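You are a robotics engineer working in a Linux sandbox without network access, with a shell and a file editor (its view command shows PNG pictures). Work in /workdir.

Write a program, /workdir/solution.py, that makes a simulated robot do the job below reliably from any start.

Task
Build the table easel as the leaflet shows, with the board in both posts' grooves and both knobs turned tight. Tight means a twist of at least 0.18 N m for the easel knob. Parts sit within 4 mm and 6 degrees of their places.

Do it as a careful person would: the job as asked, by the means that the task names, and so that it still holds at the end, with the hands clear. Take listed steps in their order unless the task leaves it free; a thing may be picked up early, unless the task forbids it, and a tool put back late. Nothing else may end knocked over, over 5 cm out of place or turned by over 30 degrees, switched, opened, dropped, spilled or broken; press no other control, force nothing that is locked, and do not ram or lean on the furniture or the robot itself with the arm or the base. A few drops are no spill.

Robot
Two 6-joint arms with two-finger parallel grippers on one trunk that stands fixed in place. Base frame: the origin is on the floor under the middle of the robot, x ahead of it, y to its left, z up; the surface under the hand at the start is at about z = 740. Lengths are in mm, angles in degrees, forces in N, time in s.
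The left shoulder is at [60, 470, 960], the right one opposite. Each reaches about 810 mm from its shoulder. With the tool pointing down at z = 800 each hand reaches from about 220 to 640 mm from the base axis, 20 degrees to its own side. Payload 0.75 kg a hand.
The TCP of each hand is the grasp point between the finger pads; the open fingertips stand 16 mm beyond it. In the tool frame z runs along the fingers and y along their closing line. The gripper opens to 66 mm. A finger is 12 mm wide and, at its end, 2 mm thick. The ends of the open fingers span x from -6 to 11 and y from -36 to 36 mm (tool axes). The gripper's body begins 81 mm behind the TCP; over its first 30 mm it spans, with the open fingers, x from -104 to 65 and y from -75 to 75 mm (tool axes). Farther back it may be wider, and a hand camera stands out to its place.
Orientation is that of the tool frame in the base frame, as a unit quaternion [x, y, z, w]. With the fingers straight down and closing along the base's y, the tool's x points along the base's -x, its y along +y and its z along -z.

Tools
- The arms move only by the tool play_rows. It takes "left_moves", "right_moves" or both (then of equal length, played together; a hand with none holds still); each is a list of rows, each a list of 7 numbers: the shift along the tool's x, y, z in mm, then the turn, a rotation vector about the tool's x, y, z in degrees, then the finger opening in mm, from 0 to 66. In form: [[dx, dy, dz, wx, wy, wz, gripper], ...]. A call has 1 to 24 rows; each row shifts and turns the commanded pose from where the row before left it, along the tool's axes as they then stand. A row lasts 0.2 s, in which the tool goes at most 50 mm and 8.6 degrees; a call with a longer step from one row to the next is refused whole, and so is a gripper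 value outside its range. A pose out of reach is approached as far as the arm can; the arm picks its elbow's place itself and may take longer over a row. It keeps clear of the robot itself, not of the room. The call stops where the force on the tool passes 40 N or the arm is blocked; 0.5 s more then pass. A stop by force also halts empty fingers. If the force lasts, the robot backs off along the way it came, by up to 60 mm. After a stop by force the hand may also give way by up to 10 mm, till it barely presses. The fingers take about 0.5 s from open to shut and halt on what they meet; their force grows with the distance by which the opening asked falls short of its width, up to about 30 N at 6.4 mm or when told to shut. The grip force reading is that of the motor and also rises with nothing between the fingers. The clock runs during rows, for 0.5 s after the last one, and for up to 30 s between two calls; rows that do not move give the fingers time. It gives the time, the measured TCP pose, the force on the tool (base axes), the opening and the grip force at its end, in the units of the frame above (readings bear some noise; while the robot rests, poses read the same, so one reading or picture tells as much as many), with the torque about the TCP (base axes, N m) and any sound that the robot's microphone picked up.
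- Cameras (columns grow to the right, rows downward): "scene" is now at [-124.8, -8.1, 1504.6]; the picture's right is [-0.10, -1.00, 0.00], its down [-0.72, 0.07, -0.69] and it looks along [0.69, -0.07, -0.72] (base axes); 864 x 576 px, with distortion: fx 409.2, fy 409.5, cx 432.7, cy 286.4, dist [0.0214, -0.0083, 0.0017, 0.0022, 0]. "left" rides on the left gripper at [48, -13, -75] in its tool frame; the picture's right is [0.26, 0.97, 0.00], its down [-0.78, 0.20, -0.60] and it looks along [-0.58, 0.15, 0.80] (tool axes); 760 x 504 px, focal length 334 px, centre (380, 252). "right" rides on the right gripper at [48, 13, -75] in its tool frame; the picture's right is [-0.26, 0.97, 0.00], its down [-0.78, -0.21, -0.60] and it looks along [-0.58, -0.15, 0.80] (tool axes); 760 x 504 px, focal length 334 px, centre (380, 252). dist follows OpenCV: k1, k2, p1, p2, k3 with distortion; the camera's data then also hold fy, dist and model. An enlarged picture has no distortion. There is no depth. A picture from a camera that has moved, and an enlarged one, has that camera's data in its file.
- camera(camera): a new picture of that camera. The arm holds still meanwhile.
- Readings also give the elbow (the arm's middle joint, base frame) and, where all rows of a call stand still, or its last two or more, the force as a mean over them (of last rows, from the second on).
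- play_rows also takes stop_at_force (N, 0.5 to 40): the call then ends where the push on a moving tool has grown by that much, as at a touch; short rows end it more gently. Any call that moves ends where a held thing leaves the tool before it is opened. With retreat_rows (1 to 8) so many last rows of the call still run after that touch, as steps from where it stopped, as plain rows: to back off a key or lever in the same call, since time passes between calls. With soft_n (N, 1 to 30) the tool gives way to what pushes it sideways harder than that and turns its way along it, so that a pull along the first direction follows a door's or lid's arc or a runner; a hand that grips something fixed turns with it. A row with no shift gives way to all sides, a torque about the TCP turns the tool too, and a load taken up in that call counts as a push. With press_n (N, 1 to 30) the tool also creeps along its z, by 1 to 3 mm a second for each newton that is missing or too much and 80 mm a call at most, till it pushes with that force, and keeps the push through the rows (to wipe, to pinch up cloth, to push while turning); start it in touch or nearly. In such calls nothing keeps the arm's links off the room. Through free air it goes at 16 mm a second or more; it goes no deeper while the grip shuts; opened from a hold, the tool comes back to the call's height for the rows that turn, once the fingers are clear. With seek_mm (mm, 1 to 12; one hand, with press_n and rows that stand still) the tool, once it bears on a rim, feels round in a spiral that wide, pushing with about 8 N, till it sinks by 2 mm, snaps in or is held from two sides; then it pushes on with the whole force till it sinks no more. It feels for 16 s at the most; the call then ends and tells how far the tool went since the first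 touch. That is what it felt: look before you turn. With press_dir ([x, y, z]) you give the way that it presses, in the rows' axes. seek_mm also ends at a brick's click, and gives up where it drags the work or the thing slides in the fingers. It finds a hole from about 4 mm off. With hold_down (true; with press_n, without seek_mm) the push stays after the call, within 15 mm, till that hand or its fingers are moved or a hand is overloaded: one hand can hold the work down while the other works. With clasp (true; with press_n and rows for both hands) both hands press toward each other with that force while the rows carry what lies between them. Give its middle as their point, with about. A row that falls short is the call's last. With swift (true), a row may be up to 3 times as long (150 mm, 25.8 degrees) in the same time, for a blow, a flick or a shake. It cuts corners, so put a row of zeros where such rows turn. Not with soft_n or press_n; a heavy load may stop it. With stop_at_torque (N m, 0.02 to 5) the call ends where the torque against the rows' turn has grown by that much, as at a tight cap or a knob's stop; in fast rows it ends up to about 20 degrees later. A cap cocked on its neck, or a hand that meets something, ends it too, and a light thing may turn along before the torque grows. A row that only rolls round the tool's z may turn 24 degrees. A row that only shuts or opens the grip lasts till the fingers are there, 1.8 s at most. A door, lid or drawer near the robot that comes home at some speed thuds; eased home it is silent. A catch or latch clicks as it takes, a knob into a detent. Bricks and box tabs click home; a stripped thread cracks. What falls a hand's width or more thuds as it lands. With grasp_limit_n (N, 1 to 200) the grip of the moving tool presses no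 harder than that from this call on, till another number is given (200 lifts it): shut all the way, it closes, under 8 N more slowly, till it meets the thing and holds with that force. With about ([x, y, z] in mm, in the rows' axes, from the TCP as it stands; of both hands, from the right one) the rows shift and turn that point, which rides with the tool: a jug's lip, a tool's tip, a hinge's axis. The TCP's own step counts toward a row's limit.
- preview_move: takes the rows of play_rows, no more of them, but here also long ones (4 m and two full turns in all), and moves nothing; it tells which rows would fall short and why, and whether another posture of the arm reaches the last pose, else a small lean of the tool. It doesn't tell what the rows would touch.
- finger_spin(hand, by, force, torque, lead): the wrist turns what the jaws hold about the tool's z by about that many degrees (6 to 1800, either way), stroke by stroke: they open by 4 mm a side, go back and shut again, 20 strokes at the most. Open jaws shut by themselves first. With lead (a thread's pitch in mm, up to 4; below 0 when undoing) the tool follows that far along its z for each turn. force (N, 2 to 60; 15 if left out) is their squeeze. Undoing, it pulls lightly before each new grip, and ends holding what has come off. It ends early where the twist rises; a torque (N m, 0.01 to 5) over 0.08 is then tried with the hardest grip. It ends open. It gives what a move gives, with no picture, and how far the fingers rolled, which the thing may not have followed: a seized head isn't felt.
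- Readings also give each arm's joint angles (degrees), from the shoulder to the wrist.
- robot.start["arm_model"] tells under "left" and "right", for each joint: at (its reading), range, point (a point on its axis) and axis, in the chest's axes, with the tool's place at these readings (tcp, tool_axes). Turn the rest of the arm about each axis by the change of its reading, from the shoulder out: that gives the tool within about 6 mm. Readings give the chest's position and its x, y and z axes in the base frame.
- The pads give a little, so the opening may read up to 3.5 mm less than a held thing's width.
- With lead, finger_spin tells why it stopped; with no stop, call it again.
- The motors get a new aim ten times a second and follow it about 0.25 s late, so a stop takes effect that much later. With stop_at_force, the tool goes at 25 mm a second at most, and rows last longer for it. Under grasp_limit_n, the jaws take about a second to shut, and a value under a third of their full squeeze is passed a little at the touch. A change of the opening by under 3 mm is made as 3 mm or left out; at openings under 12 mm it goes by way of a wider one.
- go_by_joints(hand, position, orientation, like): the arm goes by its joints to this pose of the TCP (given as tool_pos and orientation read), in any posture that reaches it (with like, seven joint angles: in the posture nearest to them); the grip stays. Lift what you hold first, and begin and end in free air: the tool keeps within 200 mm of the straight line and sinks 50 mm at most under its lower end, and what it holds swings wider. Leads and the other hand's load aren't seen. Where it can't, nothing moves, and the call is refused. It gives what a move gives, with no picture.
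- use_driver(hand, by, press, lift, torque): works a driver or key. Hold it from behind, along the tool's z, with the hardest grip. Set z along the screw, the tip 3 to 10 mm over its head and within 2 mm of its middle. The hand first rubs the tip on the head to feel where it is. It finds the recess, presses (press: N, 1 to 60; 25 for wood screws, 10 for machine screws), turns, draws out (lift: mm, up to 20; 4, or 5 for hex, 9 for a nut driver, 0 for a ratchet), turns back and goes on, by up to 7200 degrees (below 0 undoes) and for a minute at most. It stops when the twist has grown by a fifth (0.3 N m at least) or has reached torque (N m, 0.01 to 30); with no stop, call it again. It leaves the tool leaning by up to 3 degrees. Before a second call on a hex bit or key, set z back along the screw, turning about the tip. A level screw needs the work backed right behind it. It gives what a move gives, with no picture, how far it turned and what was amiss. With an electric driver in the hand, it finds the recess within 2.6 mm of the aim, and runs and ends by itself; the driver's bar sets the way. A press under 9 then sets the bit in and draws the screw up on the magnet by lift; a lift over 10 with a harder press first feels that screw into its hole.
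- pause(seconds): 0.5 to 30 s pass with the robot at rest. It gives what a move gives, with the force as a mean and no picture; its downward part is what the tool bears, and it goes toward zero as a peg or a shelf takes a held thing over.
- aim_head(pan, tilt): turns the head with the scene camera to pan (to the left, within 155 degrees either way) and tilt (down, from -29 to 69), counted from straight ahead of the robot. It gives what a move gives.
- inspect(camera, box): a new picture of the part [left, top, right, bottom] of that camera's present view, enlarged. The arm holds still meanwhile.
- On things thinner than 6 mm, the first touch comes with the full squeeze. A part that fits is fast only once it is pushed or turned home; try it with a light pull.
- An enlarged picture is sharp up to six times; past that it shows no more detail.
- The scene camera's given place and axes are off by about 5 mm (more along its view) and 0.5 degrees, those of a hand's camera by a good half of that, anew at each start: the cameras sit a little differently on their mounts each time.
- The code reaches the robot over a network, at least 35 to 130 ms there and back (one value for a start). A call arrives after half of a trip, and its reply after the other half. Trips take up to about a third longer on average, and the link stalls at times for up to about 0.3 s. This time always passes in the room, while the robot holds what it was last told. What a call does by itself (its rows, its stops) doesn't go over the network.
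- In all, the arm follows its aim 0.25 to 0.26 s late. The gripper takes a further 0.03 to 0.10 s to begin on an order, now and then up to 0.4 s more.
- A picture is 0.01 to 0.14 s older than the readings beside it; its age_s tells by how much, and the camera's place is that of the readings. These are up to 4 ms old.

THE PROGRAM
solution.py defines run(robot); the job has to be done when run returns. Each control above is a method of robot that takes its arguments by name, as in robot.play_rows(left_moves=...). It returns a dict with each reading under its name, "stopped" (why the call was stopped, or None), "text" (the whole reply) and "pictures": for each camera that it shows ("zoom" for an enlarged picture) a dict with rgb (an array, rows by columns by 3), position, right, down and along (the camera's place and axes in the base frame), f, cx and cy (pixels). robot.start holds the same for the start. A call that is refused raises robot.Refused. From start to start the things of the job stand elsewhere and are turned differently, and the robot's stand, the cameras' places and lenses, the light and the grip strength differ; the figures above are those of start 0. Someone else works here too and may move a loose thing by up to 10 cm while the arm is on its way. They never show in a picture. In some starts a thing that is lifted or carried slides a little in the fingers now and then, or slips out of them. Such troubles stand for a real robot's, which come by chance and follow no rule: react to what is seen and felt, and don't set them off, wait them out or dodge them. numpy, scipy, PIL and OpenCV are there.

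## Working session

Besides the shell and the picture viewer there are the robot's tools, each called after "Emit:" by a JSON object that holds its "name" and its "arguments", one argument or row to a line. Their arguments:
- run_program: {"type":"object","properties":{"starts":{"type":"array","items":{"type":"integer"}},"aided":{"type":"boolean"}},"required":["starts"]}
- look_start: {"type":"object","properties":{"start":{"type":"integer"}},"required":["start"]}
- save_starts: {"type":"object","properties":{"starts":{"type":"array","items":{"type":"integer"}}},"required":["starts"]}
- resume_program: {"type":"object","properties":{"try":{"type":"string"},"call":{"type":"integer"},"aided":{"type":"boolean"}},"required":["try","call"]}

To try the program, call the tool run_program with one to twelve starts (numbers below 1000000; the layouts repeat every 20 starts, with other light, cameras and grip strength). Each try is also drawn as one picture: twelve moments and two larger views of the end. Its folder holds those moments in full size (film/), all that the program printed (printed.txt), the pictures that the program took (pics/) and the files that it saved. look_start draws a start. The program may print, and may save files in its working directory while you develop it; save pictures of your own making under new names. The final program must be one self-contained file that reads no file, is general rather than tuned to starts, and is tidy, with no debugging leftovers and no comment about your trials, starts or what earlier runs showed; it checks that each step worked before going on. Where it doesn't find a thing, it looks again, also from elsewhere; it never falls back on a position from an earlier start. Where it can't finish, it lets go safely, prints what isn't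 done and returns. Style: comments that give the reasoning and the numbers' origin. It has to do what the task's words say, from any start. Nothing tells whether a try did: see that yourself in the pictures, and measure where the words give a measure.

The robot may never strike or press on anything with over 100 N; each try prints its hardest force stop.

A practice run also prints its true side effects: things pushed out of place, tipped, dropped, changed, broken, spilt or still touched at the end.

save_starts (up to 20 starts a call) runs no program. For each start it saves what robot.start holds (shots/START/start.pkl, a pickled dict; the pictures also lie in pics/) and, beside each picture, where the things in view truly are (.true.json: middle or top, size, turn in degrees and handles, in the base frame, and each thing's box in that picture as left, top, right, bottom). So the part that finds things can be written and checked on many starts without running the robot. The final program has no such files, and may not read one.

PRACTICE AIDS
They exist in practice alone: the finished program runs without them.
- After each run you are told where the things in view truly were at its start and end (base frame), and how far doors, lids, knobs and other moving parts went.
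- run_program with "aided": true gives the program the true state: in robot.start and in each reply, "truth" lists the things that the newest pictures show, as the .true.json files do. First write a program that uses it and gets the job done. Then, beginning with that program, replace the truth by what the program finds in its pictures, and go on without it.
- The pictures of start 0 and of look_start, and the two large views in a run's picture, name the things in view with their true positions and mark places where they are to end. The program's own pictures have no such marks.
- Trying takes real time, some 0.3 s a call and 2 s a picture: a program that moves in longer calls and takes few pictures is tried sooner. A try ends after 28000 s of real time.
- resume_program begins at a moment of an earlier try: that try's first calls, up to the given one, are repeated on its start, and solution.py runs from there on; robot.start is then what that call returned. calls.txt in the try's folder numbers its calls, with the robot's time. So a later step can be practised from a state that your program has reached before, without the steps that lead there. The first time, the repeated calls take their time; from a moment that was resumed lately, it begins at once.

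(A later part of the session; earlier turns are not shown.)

```bash
cd /workdir && cat src/10_geometry.py src/20_shapes.py
```

```text
import itertools
from collections import namedtuple

import cv2
import numpy as np
from scipy.linalg import block_diag
from scipy.spatial import ConvexHull
from scipy.spatial.transform import Rotation

# ---------------------------------------------------------------------------
# Geometry. Poses are 4 x 4 matrices, lengths mm, angles degrees.
# ---------------------------------------------------------------------------

X, Y, Z = np.eye(3)


def unit(v):
    v = np.asarray(v, float)
    return v / (np.linalg.norm(v, axis=-1, keepdims=True) + 1e-12)


def pose(rotation=None, position=(0, 0, 0)):
    t = np.eye(4)
    if rotation is not None:
        t[:3, :3] = rotation
    t[:3, 3] = position
    return t


def shift(x=0.0, y=0.0, z=0.0):
    return pose(None, (x, y, z))


def turn(axis, angle, about=(0, 0, 0)):
    """The motion that turns by `angle` round `axis` through the point `about`."""
    r = cv2.Rodrigues(unit(axis) * np.radians(angle))[0]
    return pose(r, np.asarray(about, float) - r @ about)


def frame(z, x, position=(0, 0, 0)):
    """The pose with this z axis whose x axis lies nearest to `x`."""
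    z = unit(z)
    x = unit(np.asarray(x, float) - z * np.dot(x, z))
    return pose(np.c_[x, np.cross(z, x), z], position)


def inverse(t):
    return pose(t[:3, :3].T, -t[:3, :3].T @ t[:3, 3])


def apply(t, points):
    return np.asarray(points, float) @ t[:3, :3].T + t[:3, 3]


def rotvec(t):
    return np.degrees(Rotation.from_matrix(t[:3, :3]).as_rotvec())


def twist(step, about=(0, 0, 0)):
    """The motion that turns by the rotation vector step[3:] round `about`, then shifts by step[:3]."""
    return shift(*step[:3]) @ turn(step[3:], np.linalg.norm(step[3:]), about)


def difference(a, b, point=(0, 0, 0)):
    """Shift of a body's `point` and turn, in the axes of the frame both poses are given in, from b to a."""
    return np.r_[apply(a, point) - apply(b, point), rotvec(a @ inverse(b))]


def gap(a, b, point=(0, 0, 0)):
    """Distance and angle between two poses."""
    d = difference(a, b, point)
    return np.linalg.norm(d[:3]), np.linalg.norm(d[3:])


def blend(a, b, share, point=(0, 0, 0)):
    """The pose on the way from a to b along which the body's `point` goes straight."""
    return twist(difference(b, a, point) * share, apply(a, point)) @ a


def heading(v):
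    return np.degrees(np.arctan2(v[1], v[0]))


def angle_between(a, b):
    return np.degrees(np.arccos(np.clip(unit(a) @ unit(b), -1, 1)))


def wrap(angle, period=360):
    return (angle + period / 2) % period - period / 2


def ramp(v, zero, one):
    return np.clip((v - zero) / (one - zero), 0, 1)


# ---------------------------------------------------------------------------
# Shapes. Outer sizes are the kit's; holes, grooves and chamfers were measured in
# enlarged pictures of the parts and of the gripper.
# ---------------------------------------------------------------------------

TABLE = 740.0                 # the surface under the hands
TRAY_FLOOR = TABLE + 4
BASE_TOP = TABLE + 30
POST_X, FORK_X, CUP_X = 100.0, 92.0, 82.0    # the base's holes, either side of its middle
FORK_Y, CUP_Y = 54.0, -53.0
SOCKET_DEPTH, SLOT_DEPTH, RECESS_DEPTH = 22.0, 22.0, 20.0
POST_LENGTH, STUD_LENGTH = 179.0, 23.0
NOTCH_FLOOR = 50.0            # above the fork's foot
BOARD_WIDTH, BOARD_HEIGHT = 189.0, 156.0
RAIL_THICKNESS = 12.0
KNOB_HEIGHT = 21.0
FINGER_TIP = 16.0             # beyond the TCP
PINCH = np.array([3.5, 0, 10])    # the middle of the pads' ends, in the tool's axes: that is where they bear


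def rectangle(width, depth, radius=0.0, middle=(0, 0)):
    points = []
    for k, corner in enumerate(((1, 1), (-1, 1), (-1, -1), (1, -1))):
        for a in np.radians(90 * k + (np.linspace(0, 90, 5) if radius else np.zeros(1))):
            points.append(np.multiply(corner, (width / 2 - radius, depth / 2 - radius))
                          + radius * np.array([np.cos(a), np.sin(a)]))
    return np.array(points) + middle


def circle(radius, middle=(0, 0), count=36):
    a = np.arange(count) * 2 * np.pi / count
    return np.c_[np.cos(a), np.sin(a)] * np.reshape(radius, (-1, 1)) + middle


def extrude(outline, *heights):
    return np.array([(x, y, z) for z in heights for x, y in outline], float)


def cuboid(xs, ys, zs):
    return np.array(list(itertools.product(xs, ys, zs)), float)


class Solid:
    """A convex piece of a body: it hides what lies behind it and is in the way of the hands."""

    def __init__(self, points):
        hull = ConvexHull(points)
        self.corners = np.asarray(points, float)[hull.vertices]
        self.planes = np.unique(np.round(hull.equations, 3), axis=0)
        self.middle = (self.corners.min(0) + self.corners.max(0)) / 2
        self.radius = np.linalg.norm(self.corners - self.middle, axis=1).max()

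    def skin(self, spacing=9.0):
        """Points along the edges: two convex solids that meet have an edge of one inside the other."""
        on_face = np.abs(self.corners @ self.planes[:, :3].T + self.planes[:, 3]) < 0.2
        points = [self.corners]
        for i, j in zip(*np.nonzero(np.triu(on_face.astype(int) @ on_face.T >= 2, 1))):
            count = int(np.linalg.norm(self.corners[i] - self.corners[j]) / spacing)
            points.append(np.linspace(self.corners[i], self.corners[j], count + 2)[1:-1])
        points = np.vstack(points)
        return points[np.unique(np.round(points / (spacing / 2)), axis=0, return_index=True)[1]]

    def distance(self, points):
        """Distance to the farthest face plane: exact in front of a face, too small near a corner."""
        return (points @ self.planes[:, :3].T + self.planes[:, 3]).max(-1)

    def hides(self, points, eye):
        start = points @ self.planes[:, :3].T + self.planes[:, 3] + 0.25
        rate = unit(eye - points) @ self.planes[:, :3].T
        reach = -start / np.where(np.abs(rate) < 1e-9, 1e-9, rate)
        enter = np.where(rate < 0, reach, 0).max(1)
        leave = np.where(rate >= 0, reach, np.inf).min(1)
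        return np.minimum(leave, np.linalg.norm(eye - points, axis=1)) > np.maximum(enter, 0) + 0.1


class Shape:
    """Points along a body's edges, each with the two faces that meet there, and its solids."""
    SPACING = 2.0

    def __init__(self, colour):
        self.colour = colour
        self.solids = []
        self.samples = []
        self.bulk = []                # the corners of what has the body's own colour

    def edge(self, a, b, normals, chamfer=0.0, rim=False, colour=None):
        """`rim`: the edge of a hole, with the body's own colour on both sides."""
        length = np.linalg.norm(b - a)
        count = max(1, round(length / self.SPACING))
        n1, n2 = unit(normals)
        inward1, inward2 = unit(n1 * (n1 @ n2) - n2), unit(n2 * (n1 @ n2) - n1)
        for share in (np.arange(count) + 0.5) / count:
            self.samples.append((a + (b - a) * share, unit(b - a), n1, n2, inward1, inward2, chamfer,
                                 rim, n1 @ n2 < 0.6, length / count, colour or self.colour))

    def outline(self, outline, z, up, chamfer=0.0, rim=False, place=np.eye(4), colour=None):
        for a, b in zip(outline, np.roll(outline, -1, 0)):
            out = unit([b[1] - a[1], a[0] - b[0], 0]) * (-1 if rim else 1)
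            self.edge(apply(place, [*a, z]), apply(place, [*b, z]), np.array([up * Z, out]) @ place[:3, :3].T,
                      chamfer, rim, colour)

    def prism(self, outline, low, high, chamfers=(0, 0, 0), place=np.eye(4), pieces=None, ends=(1, 1), colour=None):
        """An anticlockwise outline drawn out along z; chamfers at its foot, sides and top."""
        for wanted, z, up, chamfer in zip(ends, (low, high), (-1, 1), chamfers[::2]):
            if wanted:
                self.outline(outline, z, up, chamfer, place=place, colour=colour)
        for before, point, after in zip(np.roll(outline, 1, 0), outline, np.roll(outline, -1, 0)):
            u, v = point - before, after - point
            if u[0] * v[1] - u[1] * v[0] > 1e-6:
                normals = np.array([[u[1], -u[0], 0], [v[1], -v[0], 0]]) @ place[:3, :3].T
                self.edge(apply(place, [*point, low + chamfers[0]]), apply(place, [*point, high - chamfers[2]]),
                          normals, chamfers[1], colour=colour)
        for piece in pieces or [outline]:
            self.solids.append(Solid(apply(place, extrude(piece, low, high))))
            if colour is None:
                self.bulk += list(self.solids[-1].corners)
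        return self

    def finish(self, creases=True):
        """`creases`: whether an edge shows where both its faces are in view."""
        if self.samples:
            (self.points, self.tangents, self.normal1, self.normal2, self.inward1, self.inward2, self.chamfers,
             self.rims, self.sharp, self.lengths, self.colours) = map(np.array, zip(*self.samples))
            self.sharp &= creases
        self.corners = np.vstack([s.corners for s in self.solids])
        self.bulk = np.array(self.bulk or self.corners)
        self.middle = (self.bulk.min(0) + self.bulk.max(0)) / 2
        self.radius = np.linalg.norm(self.corners - self.middle, axis=1).max()
        self.skin = np.vstack([s.skin() for s in self.solids])
        return self


UPRIGHT = turn(X, 90)         # stands an outline drawn in x and y up in x and z


def base_shape():
    """Origin in the middle of the top; x along it, y toward the forks."""
    s = Shape("wood").prism(rectangle(250, 172, 10), -30, 0, (1, 0, 1))
    for side in (-1, 1):
        for hole in (rectangle(23, 23, 0, (side * POST_X, 0)), rectangle(13, 35, 0, (side * FORK_X, FORK_Y)),
                     circle(22.7, (side * CUP_X, CUP_Y))):
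            s.outline(hole, 0, 1, 0.1, rim=True)
    return s.finish()


def fork_shape():
    """Origin under the foot; x across the prongs, z toward them."""
    half = np.array([(17, 0), (17, 63), (13, 68), (8, 68), (5.7, 62), (5.7, 52.5), (3, NOTCH_FLOOR)])
    prong = np.array([(5.7, 50), (17, 50), (17, 63), (13, 68), (8, 68), (5.7, 62)])
    pieces = [rectangle(34, 50, 0, (0, 25)), prong, prong * (-1, 1)]
    return Shape("blue").prism(np.r_[half, half[::-1] * (-1, 1)], -6, 6, (0.8, 0.8, 0.8), UPRIGHT, pieces).finish()


def post_shape():
    """Origin under the foot; z toward the stud, the groove on the +x face."""
    s = Shape("wood")
    cheek = rectangle(6, 8.5, 0, (8, 6.75))
    s.prism(rectangle(22, 22), 0, POST_LENGTH, (0.5, 0.35, 0.2), pieces=[rectangle(16, 22, 0, (-3, 0)), cheek, cheek * (1, -1)])
    for side in (-1, 1):
        s.edge(np.array([11, 2.5 * side, 1.5]), np.array([11, 2.5 * side, POST_LENGTH]), [X, -side * Y], rim=True)
    s.prism(circle(2.9, count=16), POST_LENGTH, POST_LENGTH + STUD_LENGTH - 0.6, (0, 0, 1.0), ends=(0, 1), colour="any")
    return s.finish()


def board_shape():
    """Origin in the middle; x along the long edges, y through it."""
    return Shape("green").prism(rectangle(BOARD_WIDTH, BOARD_HEIGHT, 4), -2, 2, (0.9, 0, 0.9), UPRIGHT).finish(creases=False)


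def rail_shape():
    """Origin in the middle; x along it, z along its holes."""
    s = Shape("wood").prism(rectangle(232, 24, 6.5), -6, 6, (0.8, 0, 0.8))
    for side, up in itertools.product((-1, 1), (-1, 1)):
        s.outline(circle(3.45, (side * POST_X, 0), 16), 6 * up, up, 0.6, rim=True)
    return s.finish()


def roll_shape():
    """Origin in the middle; z along the axle."""
    s = Shape("white").prism(circle(20.9), -80, 80, (0.5, 0, 0.5))
    s.prism(circle(5, count=20), 80, 105.6, (0, 0, 0.8), ends=(0, 1), colour="wood")
    s.prism(circle(5, count=20), -105.6, -80, (0.8, 0, 0), ends=(1, 0), colour="wood")
    return s.finish()


def cup_shape():
    """Origin under the bottom; z toward the mouth."""
    s = Shape("yellow").prism(circle(21.8), 0, 54, (1.6, 0, 0.4))
    s.outline(circle(19.8), 54, 1, 0.2, rim=True)
    return s.finish(creases=False)


def knob_shape():
    """Origin under the hub; z toward the head, a lobe on x."""
    s = Shape("red").prism(circle(15.65 + 0.92 * np.cos(np.arange(48) * np.pi / 4), count=48), 7, KNOB_HEIGHT, (0.5, 0, 0.8))
    return s.prism(circle(10, count=24), 0, 7, (0.5, 0, 0), ends=(1, 0)).finish()


def tray_shape():
    """Origin under the middle; x along the longer sides."""
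    rims = [rectangle(330, 6, 0, (0, s * 137)) for s in (-1, 1)] + [rectangle(6, 280, 0, (s * 162, 0)) for s in (-1, 1)]
    s = Shape("tray").prism(rectangle(330, 280, 14), 0, 16, (3.5, 0, 6), pieces=rims)
    s.solids.append(Solid(extrude(rectangle(330, 280), 0, TRAY_FLOOR - TABLE)))
    return s.finish(creases=False)


def block_shape(*pieces):
    """A body that is only in the way and isn't looked for."""
    s = Shape(None)
    s.solids = [Solid(p) for p in pieces]
    return s.finish()


def finger_shape(side):
    """In the tool's axes, from the inner face at the tip. The faces part toward the root."""
    def section(xs, ys, z):
        return np.array([(xs[0], ys[0], z), (xs[0], ys[1], z), (xs[1], ys[1], z), (xs[1], ys[0], z)]) * (1, side, 1)

    tip, neck = section((-1.5, 8.5), (0, 1.8), FINGER_TIP), section((-11.7, 14.7), (2.7, 14.5), -14)
    knee, root = section((-30, 28), (8, 28), -45), section((-22, 22), (8, 28), -79)
    s = Shape("black")
    normals = [unit(np.cross(tip[(k + 1) % 4] - tip[k], neck[k] - tip[k])) for k in range(4)]
    normals = [n * np.sign(n @ (tip[k] - np.r_[tip, neck].mean(0))) for k, n in enumerate(normals)]
    for k in range(4):
        s.edge(tip[k], tip[(k + 1) % 4], [normals[k], Z])
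        s.edge(tip[k], neck[k], [normals[k], normals[k - 1]])
    s.solids = [Solid(np.r_[tip, neck]), Solid(np.r_[neck, knee, root])]
    return s.finish(creases=False)


def palm_shape(side):
    """The fingers' slide, their motor, a bracket, the camera and the wrist, in the tool's axes."""
    return block_shape(cuboid((-38, 33), (-75, 75), (-104, -79)), cuboid((-38, 15), (-22, 22), (-140, -104)),
                       cuboid((-114, -37), (-24, 24), (-144, -102)),
                       cuboid((41, 66), (-13 * side - 14, -13 * side + 14), (-98, -76)),
                       cuboid((-30, 30), (-30, 30), (-215, -140)))


UPPER_ARM_SHAPE = block_shape(cuboid((-35, 35), (-45, 45), (0, 270)), cuboid((-30, 95), (-55, 55), (260, 340)))
FOREARM_SHAPE = block_shape(cuboid((0, 190), (-22, 22), (-22, 22)), cuboid((190, 320), (-38, 38), (-26, 26)))
SHAPES = dict(base=base_shape(), fork=fork_shape(), post=post_shape(), board=board_shape(), rail=rail_shape(),
              roll=roll_shape(), cup=cup_shape(), knob=knob_shape(), tray=tray_shape())


class Body:
    """A shape at a pose, given in its parent's frame (the room's if it has none).

    `doubt` is the covariance of that pose at the next look: of the shift of the `pivot` and of the
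    turn, along the parent's axes. After a look it goes back to `play`."""

    def __init__(self, name, shape=None, local=None, parent=None):
        self.name, self.shape, self.parent = name, shape, parent
        self.local = np.eye(4) if local is None else local
        self.guesses = []             # other poses that it may have taken
        self.allow(0, 0)

    @property
    def pose(self):
        return self.local if self.parent is None else self.parent.pose @ self.local

    @pose.setter
    def pose(self, value):
        self.local = value if self.parent is None else inverse(self.parent.pose) @ value

    def attach(self, parent):
        where = self.pose
        self.parent = parent
        self.pose = where

    def lineage(self):
        return [self] + (self.parent.lineage() if self.parent else [])

    def allow(self, shifts, turns, pivot=(0, 0, 0)):
        self.play = self.doubt = variances(shifts, turns)
        self.pivot = np.asarray(pivot, float)

    def loosen(self, shifts, turns):
        self.doubt = self.play + variances(shifts, turns)


def variances(shifts, turns):
    return np.diag(np.r_[np.broadcast_to(shifts, 3), np.broadcast_to(turns, 3)] ** 2 + 1e-6)
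```

```bash
cd /workdir && cat src/30_vision.py
```

```text
# ---------------------------------------------------------------------------
# Vision: the shapes' edges are fitted to the edges in one or more pictures.
# ---------------------------------------------------------------------------

def likeness(colour, rgb):
    """How much pixels look like a material, 0 to 1. Ratios of the channels are used, since they
    outlast shade and exposure; the bounds lie midway between the kit's colours."""
    log = np.log(rgb + 8.0)
    r, b, level = log[..., 0] - log[..., 1], log[..., 2] - log[..., 1], rgb.max(-1)
    if colour == "wood":
        return ramp(r - b, 0.16, 0.3) * ramp(r, 0.0, 0.07) * ramp(r, 0.6, 0.45) * ramp(b, -0.95, -0.75) * ramp(b, -0.05, -0.12)
    if colour == "blue":
        return ramp(b, 0.22, 0.36) * ramp(r, 0.15, 0.05) * ramp(b + r, -0.02, 0.08)
    if colour == "green":
        return ramp(r, -0.1, -0.2) * ramp(b, -0.03, -0.12)
    if colour == "yellow":
        return ramp(b, -0.6, -0.8) * ramp(r, 0.7, 0.5) * ramp(r + 0.42 * b, 0.0, -0.1)
    if colour == "red":
        return ramp(r, 0.25, 0.4) * ramp(r + 1.2 * b, 0.05, 0.2)
    if colour == "white":
        return ramp(np.abs(r - b), 0.2, 0.1) * ramp(np.abs(r + b), 0.3, 0.2) * ramp(level, 50, 75)
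    if colour == "tray":
        return ramp(b - r, 0.08, 0.15) * ramp(b, 0.36, 0.25) * ramp(b, -0.06, 0.0) * ramp(level, 45, 70)
    if colour == "black":
        return ramp(level, 85, 60) * ramp(np.abs(r - b), 0.45, 0.3) * ramp(np.abs(r + b), 0.45, 0.3)
    return np.ones(r.shape)


def white_balance(rgb):
    """Gains that make the commonest pale colour, which is the table's, grey."""
    pixels = np.asarray(rgb, float)[::3, ::3].reshape(-1, 3)
    log = np.log(pixels[(pixels.max(1) > 90) & (pixels.max(1) < 245)] + 1)
    tints, tint = log - log.mean(1, keepdims=True), np.zeros(3)
    for width in (0.15, 0.1, 0.06, 0.04, 0.04, 0.04):
        near = np.exp(-0.5 * ((tints - tint) ** 2).sum(1) / width ** 2)
        tint = near @ tints / (near.sum() + 1e-9)
    return np.exp(-tint)


class View:
    """A picture, and the body that carries the camera at `offset`."""

    def __init__(self, picture, carrier, offset=np.eye(4), balance=(1, 1, 1)):
        self.carrier, self.offset = carrier, offset
        self.rgb = cv2.GaussianBlur(np.asarray(picture["rgb"], np.float32), (0, 0), 0.7) * np.float32(balance)
        self.size = np.array(self.rgb.shape[1::-1])
        self.focal = np.array([picture["f"], picture.get("fy", picture["f"])], float)
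        self.centre = np.array([picture["cx"], picture["cy"]], float) - 0.5    # pixels count from their corners
        self.dist = np.r_[np.ravel(picture.get("dist", [])), np.zeros(5)][:5]

    @property
    def pose(self):
        return self.carrier.pose @ self.offset

    def project(self, points):
        """Pixels and depths of points in the room."""
        q = apply(inverse(self.pose), points)
        depth = q[..., 2]
        x, y = (np.clip(q[..., k] / np.maximum(depth, 1.0), -1.8, 1.8) for k in (0, 1))
        k1, k2, p1, p2, k3 = self.dist
        rr = x * x + y * y
        radial = 1 + rr * (k1 + rr * (k2 + rr * k3))
        bent = np.stack([x * radial + 2 * p1 * x * y + p2 * (rr + 2 * x * x),
                         y * radial + p1 * (rr + 2 * y * y) + 2 * p2 * x * y], -1)
        return bent * self.focal + self.centre, depth

    def shows(self, points, margin=3):
        pixels, depth = self.project(points)
        return (depth > 15) & np.all((pixels > margin) & (pixels < self.size - 1 - margin), -1)

    def may_show(self, body):
        pixels, depth = self.project(apply(body.pose, body.shape.middle))
        reach = 1.5 * self.focal[0] * (body.shape.radius + 15) / max(depth, 1)
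        return depth > -body.shape.radius and (depth < body.shape.radius or np.all((pixels > -reach) & (pixels < self.size + reach)))

    def on_plane(self, pixels, height):
        """Where the rays through these pixels meet a level plane."""
        flat = cv2.undistortPoints(((np.reshape(pixels, (-1, 1, 2)) - self.centre) / self.focal), np.eye(3), self.dist)
        rays = np.c_[flat[:, 0], np.ones(len(flat))] @ self.pose[:3, :3].T
        eye = self.pose[:3, 3]
        return eye + rays * ((height - eye[2]) / np.minimum(rays[:, 2], -1e-3))[:, None]

    def sample(self, pixels):
        flat = np.asarray(pixels, np.float32).reshape(len(pixels), -1, 2)
        return cv2.remap(self.rgb, flat, None, cv2.INTER_LINEAR, borderMode=cv2.BORDER_REPLICATE).reshape(*pixels.shape[:-1], 3)


def stated_pose(picture):
    axes = np.array([picture["right"], picture["down"], picture["along"]], float).T
    return pose(Rotation.from_matrix(axes).as_matrix(), picture["position"])


def hidden(points, eye, bodies):
    """Which points of the room are covered by one of the bodies."""
    covered = np.zeros(len(points), bool)
    rays = unit(points - eye)
    for body in bodies:
        back = inverse(body.pose)
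        local_eye, local_points, local_rays = apply(back, eye), apply(back, points), rays @ back[:3, :3].T
        for solid in body.shape.solids:
            to_middle = solid.middle - local_eye
            near = ~covered & (to_middle @ to_middle - (local_rays @ to_middle) ** 2 < solid.radius ** 2)
            if near.any() and solid.distance(local_eye) > 0:
                covered[near] = solid.hides(local_points[near], local_eye)
    return covered


class Trace:
    """The edges of one body that one view should show, and the edges found near them."""
    KEPT = 4      # rival edges kept for each point

    def __init__(self, view, body, others):
        self.view, self.body = view, body
        s, where = body.shape, body.pose
        eye = view.pose[:3, 3]
        sight = unit(apply(inverse(where), eye) - s.points)
        facing1, facing2 = (sight * s.normal1).sum(1), (sight * s.normal2).sum(1)
        contour = (facing1 > 0) != (facing2 > 0)
        crease = (facing1 > 0.15) & (facing2 > 0.15) & s.sharp
        # A face seen almost edge-on merges with the contour beside it, so it gives no crease.
        use = np.flatnonzero((contour | crease) & (np.abs((sight * s.tangents).sum(1)) < 0.95))
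        across = unit(np.cross(sight[use], s.tangents[use]))
        across *= np.where((across * (s.normal1 + s.normal2)[use]).sum(1) < 0, -1, 1)[:, None]
        # Of a chamfer's two edges the contour is the outer one; a crease is taken midway between them.
        first = ((s.inward1 - s.inward2)[use] * across).sum(1) > 0
        share = np.where(contour[use], first, 0.5)[:, None]
        points = s.points[use] + s.chamfers[use, None] * (share * s.inward1[use] + (1 - share) * s.inward2[use])
        seen = view.shows(apply(where, points), 5)
        seen[seen] = ~hidden(apply(where, (s.points[use] + 0.3 * across)[seen]), eye, others)
        use, self.points, across = use[seen], points[seen], across[seen]
        self.contour, self.rim, self.colours = contour[use], s.rims[use], s.colours[use]
        self.pixels, depth = view.project(apply(where, self.points))
        self.scale = view.focal[0] / depth
        along = view.project(apply(where, self.points + 0.5 * s.tangents[use]))[0] - self.pixels
        outward = view.project(apply(where, self.points + 0.5 * across))[0] - self.pixels
        self.along = unit(along)
        self.normal = self.along[:, ::-1] * (1, -1)
        self.normal *= np.where((self.normal * outward).sum(1) < 0, -1, 1)[:, None]
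        self.lengths = s.lengths[use] * np.minimum(1, 2 * np.linalg.norm(along, axis=1) / self.scale)

    def __len__(self):
        return len(self.points)

    def search(self, reach):
        """Keeps the strongest edges within `reach` pixels; those with the body's colour on the inside count most."""
        steps = np.arange(-int(reach) - 4, int(reach) + 5)
        line = self.pixels[:, None] + self.normal[:, None] * steps[:, None]
        strip = sum(self.view.sample(line + self.along[:, None] * k) for k in (-2, 0, 2)) / 3
        slope = np.linalg.norm(strip[:, 2:] - strip[:, :-2], axis=-1)
        inner, outer = strip[:, 1:-7], strip[:, 7:-1]
        inside, outside = np.zeros(inner.shape[:2]), np.zeros(inner.shape[:2])
        for colour in set(self.colours):
            rows = self.colours == colour
            inside[rows], outside[rows] = likeness(colour, inner[rows]), likeness(colour, outer[rows])
        before, here, after = slope[:, 2:-4], slope[:, 3:-3], slope[:, 4:-2]
        contrast = np.linalg.norm(outer - inner, axis=-1) / (np.linalg.norm(outer + inner, axis=-1) / 2 + 40)
        own_beyond = (self.rim | ~self.contour)[:, None]
        strength = inside * np.where(own_beyond, 0.7 * outside, 1 - 0.55 * outside)
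        if self.body.shape.colour != "black":
            strength *= 1 - 0.6 * likeness("black", outer) * ~own_beyond    # may be a finger's edge instead
            strength = np.maximum(strength, 0.16)       # glare and deep shade take the colour away
        strength *= ramp(contrast, 0.035, 0.2)
        strength *= (here >= before) & (here > after) & (here > 2.5) * (here > 0.15 * np.linalg.norm(outer - inner, axis=-1))
        best = np.argsort(-strength, axis=1)[:, :self.KEPT]
        fine = np.clip((before - after) / (2 * np.minimum(before - 2 * here + after, -1e-3)), -0.5, 0.5)
        self.offsets = np.take_along_axis(steps[4:-4] + fine, best, 1)
        self.strengths = np.take_along_axis(strength, best, 1)

    def misses(self):
        """Pixels from each predicted edge to its rivals, at the bodies' present poses."""
        now = self.view.project(apply(self.body.pose, self.points))[0]
        return self.offsets - ((now - self.pixels) * self.normal).sum(1)[:, None]

    def hits(self):
        return ((np.abs(self.misses()) < 2.2 * self.noise()[:, None]) & (self.strengths > 0.1)).any(1)

    def jacobian(self, free):
        """Pixels that each edge point moves outward for each mm or degree that a free body moves."""
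        points = apply(self.body.pose, self.points)
        camera = self.view.pose
        q = apply(inverse(camera), points)
        pull = np.c_[self.normal, -(self.normal * q[:, :2]).sum(1) / q[:, 2]] * (self.view.focal[0] / q[:, 2:])
        pull = pull @ camera[:3, :3].T
        result = np.zeros((len(points), len(free), 6))
        for k, body in enumerate(free):
            sign = (body in self.body.lineage()) - (body in self.view.carrier.lineage())
            if sign:
                axes = body.parent.pose[:3, :3] if body.parent else np.eye(3)
                lever = points - apply(body.pose, body.pivot)
                result[:, k] = sign * np.c_[pull @ axes, np.radians(np.cross(lever, pull) @ axes)]
        return result.reshape(len(points), -1)

    def noise(self):
        """Pixels by which a true edge may miss: 0.5 px of the picture and 0.2 mm of the shape."""
        return np.hypot(0.5, 0.2 * self.scale)


class Fit:
    """Moves the free bodies, within their doubt, till the subjects' edges lie on those in the views.

    Each edge point is drawn to all its rivals by their strength and nearness; the nearness that
    counts shrinks from the whole doubt to the picture's noise, so wrong edges drop out."""
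    CORRELATED = 10.0     # mm of an edge whose errors go together and count as one measurement

    def __init__(self, views, subjects, free, others=()):
        self.free, self.starts = free, [body.local for body in free]
        others = list(dict.fromkeys([*subjects, *others]))
        self.prior = self.covariance = block_diag(*[body.doubt for body in free])
        pairs = [(v, b) for v in views for b in subjects if v.may_show(b)]
        spread, last = 1.0, False
        while not last:
            self.traces = [t for t in (Trace(v, b, others) for v, b in pairs) if len(t) > 3]
            jacobians = [t.jacobian(free) for t in self.traces]
            loose = [spread * np.sqrt((j @ self.prior * j).sum(1)) for j in jacobians]
            widths = [np.hypot(each, 1.3 * t.noise()) for t, each in zip(self.traces, loose)]
            for t, width in zip(self.traces, widths):
                t.search(np.clip(2.5 * width.max(), 4, 90))
            for shrink in (1, 0.8, 0.65, 0.5):
                self.step(jacobians, [width * shrink for width in widths])
            last = all(np.median(each / t.noise()) < 1.2 for t, each in zip(self.traces, loose))
            spread *= 0.55

    def step(self, jacobians, widths):
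        normal = np.linalg.inv(self.prior)
        pull = -normal @ np.concatenate([self.moved(body) for body in self.free])
        for t, jacobian, width in zip(self.traces, jacobians, widths):
            width = np.maximum(width, 1.3 * t.noise())
            misses = t.misses()
            belief = t.strengths * np.exp(-0.5 * (misses / width[:, None]) ** 2)
            total = belief.sum(1)
            weight = total / (total + 0.15) * t.lengths / self.CORRELATED / np.maximum(t.noise(), 0.4 * width) ** 2
            normal += jacobian.T @ (jacobian * weight[:, None])
            pull += jacobian.T @ (weight * (belief * misses).sum(1) / (total + 1e-9))
        self.covariance = np.linalg.inv(normal)
        for body, step in zip(self.free, (self.covariance @ pull).reshape(-1, 6)):
            body.local = twist(step, apply(body.local, body.pivot)) @ body.local

    def moved(self, body):
        return difference(body.local, self.starts[self.free.index(body)], body.pivot)

    def undo(self):
        for body, start in zip(self.free, self.starts):
            body.local = start

    def lengths(self, bodies):
        """Millimetres of the bodies' edges that the pictures bear out, and that they should."""
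        traces = [t for t in self.traces if t.body in bodies]
        return sum(t.lengths[t.hits()].sum() for t in traces), sum(t.lengths.sum() for t in traces)

    def score(self, body):
        """Edges found less edges missed, to choose between poses."""
        found, expected = self.lengths([body])
        return found - 1.5 * (expected - found)

    def firmness(self, body):
        """The share of the body's edges that is borne out, in the direction where it is least: a post that
        has slid along itself still fits with its long edges, but not with its ends. A few mm of edge say little,
        and so does a missing crease, which shows only where the light falls differently on its two faces."""
        found, expected = 5 * np.eye(3), 5 * np.eye(3)
        for t in (t for t in self.traces if t.body is body):
            across = t.normal @ t.view.pose[:3, :2].T
            expected += across.T @ (across * (t.lengths * np.maximum(t.contour, 0.3 + 0.7 * t.hits()))[:, None])
            found += across.T @ (across * (t.lengths * t.hits())[:, None])
        return np.linalg.eigvals(np.linalg.solve(expected, found)).real.min()

    def doubt(self, body):
        """The covariance that is left in a free body's pose."""
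        k = 6 * self.free.index(body)
        return self.covariance[k:k + 6, k:k + 6]


def silhouette(shape, where, eye, height):
    """A shape's convex outline as seen from `eye`, cast on a level plane."""
    rays = apply(where, shape.bulk) - eye
    cast = eye[:2] + rays[:, :2] * ((height - eye[2]) / rays[:, 2:])
    return cv2.convexHull(cast.astype(np.float32))[:, 0]


def sightings(view, shape, rest, floor, period, area, known=()):
    """Places (score, x, y, turn) where a shape, resting in the pose `rest`, fills a patch of its colour.

    The picture is laid flat at the height of the shape's middle, 2 mm to a cell, and the silhouette is
    slid over each patch in all turns. Its inside should be of that colour and a band round it not."""
    cell = 2.0
    corners = apply(rest, shape.corners)
    height = floor + corners[:, 2].max() / 2
    low = np.array(area[0], float)
    xs, ys = np.meshgrid(*[np.arange(a, b, cell) for a, b in zip(*area)])
    grid = np.stack([xs, ys, np.full_like(xs, height)], -1)
    mask = np.float32(likeness(shape.colour, view.sample(view.project(grid)[0])) * view.shows(grid, 1))
    eye = view.pose[:3, 3]
    for body in known:
        if body.shape.colour == shape.colour:
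            cv2.fillConvexPoly(mask, np.int32((silhouette(body.shape, body.pose, eye, height) - low) / cell + 0.5), 0.0)
    reach = int(shape.radius * 1.3 / cell) + 8
    count, _, boxes, _ = cv2.connectedComponentsWithStats(np.uint8(mask > 0.6))
    padded = np.pad(mask, reach)
    found = []
    for left, top, width, depth, size in boxes[1:count]:
        middle = low + cell * np.array([left + width / 2, top + depth / 2])
        patch = padded[top:top + depth + 2 * reach, left:left + width + 2 * reach]
        for angle in np.arange(0, period, min(period, max(4, 400 / shape.radius))):
            outline = silhouette(shape, shift(*middle, floor) @ turn(Z, angle) @ rest, eye, height) - middle
            inside = cv2.fillConvexPoly(np.zeros((2 * reach + 1,) * 2, np.float32), np.int32(outline / cell + reach + 0.5), 1.0)
            if size < 0.3 * inside.sum():
                break
            band = cv2.dilate(inside, np.ones((9, 9))) - inside
            scores = cv2.matchTemplate(patch, inside / inside.sum() - 0.7 * band / band.sum(), cv2.TM_CCORR)
            _, score, _, (column, row) = cv2.minMaxLoc(scores)
            found.append((score, *(low + cell * np.array([left + column, top + row])), angle))
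    best = []
    for sighting in sorted(found, reverse=True):
        if sighting[0] > 0.4 and all(np.hypot(*np.subtract(sighting, other)[1:3]) > 20 for other in best):
            best.append(sighting)
    return best
```

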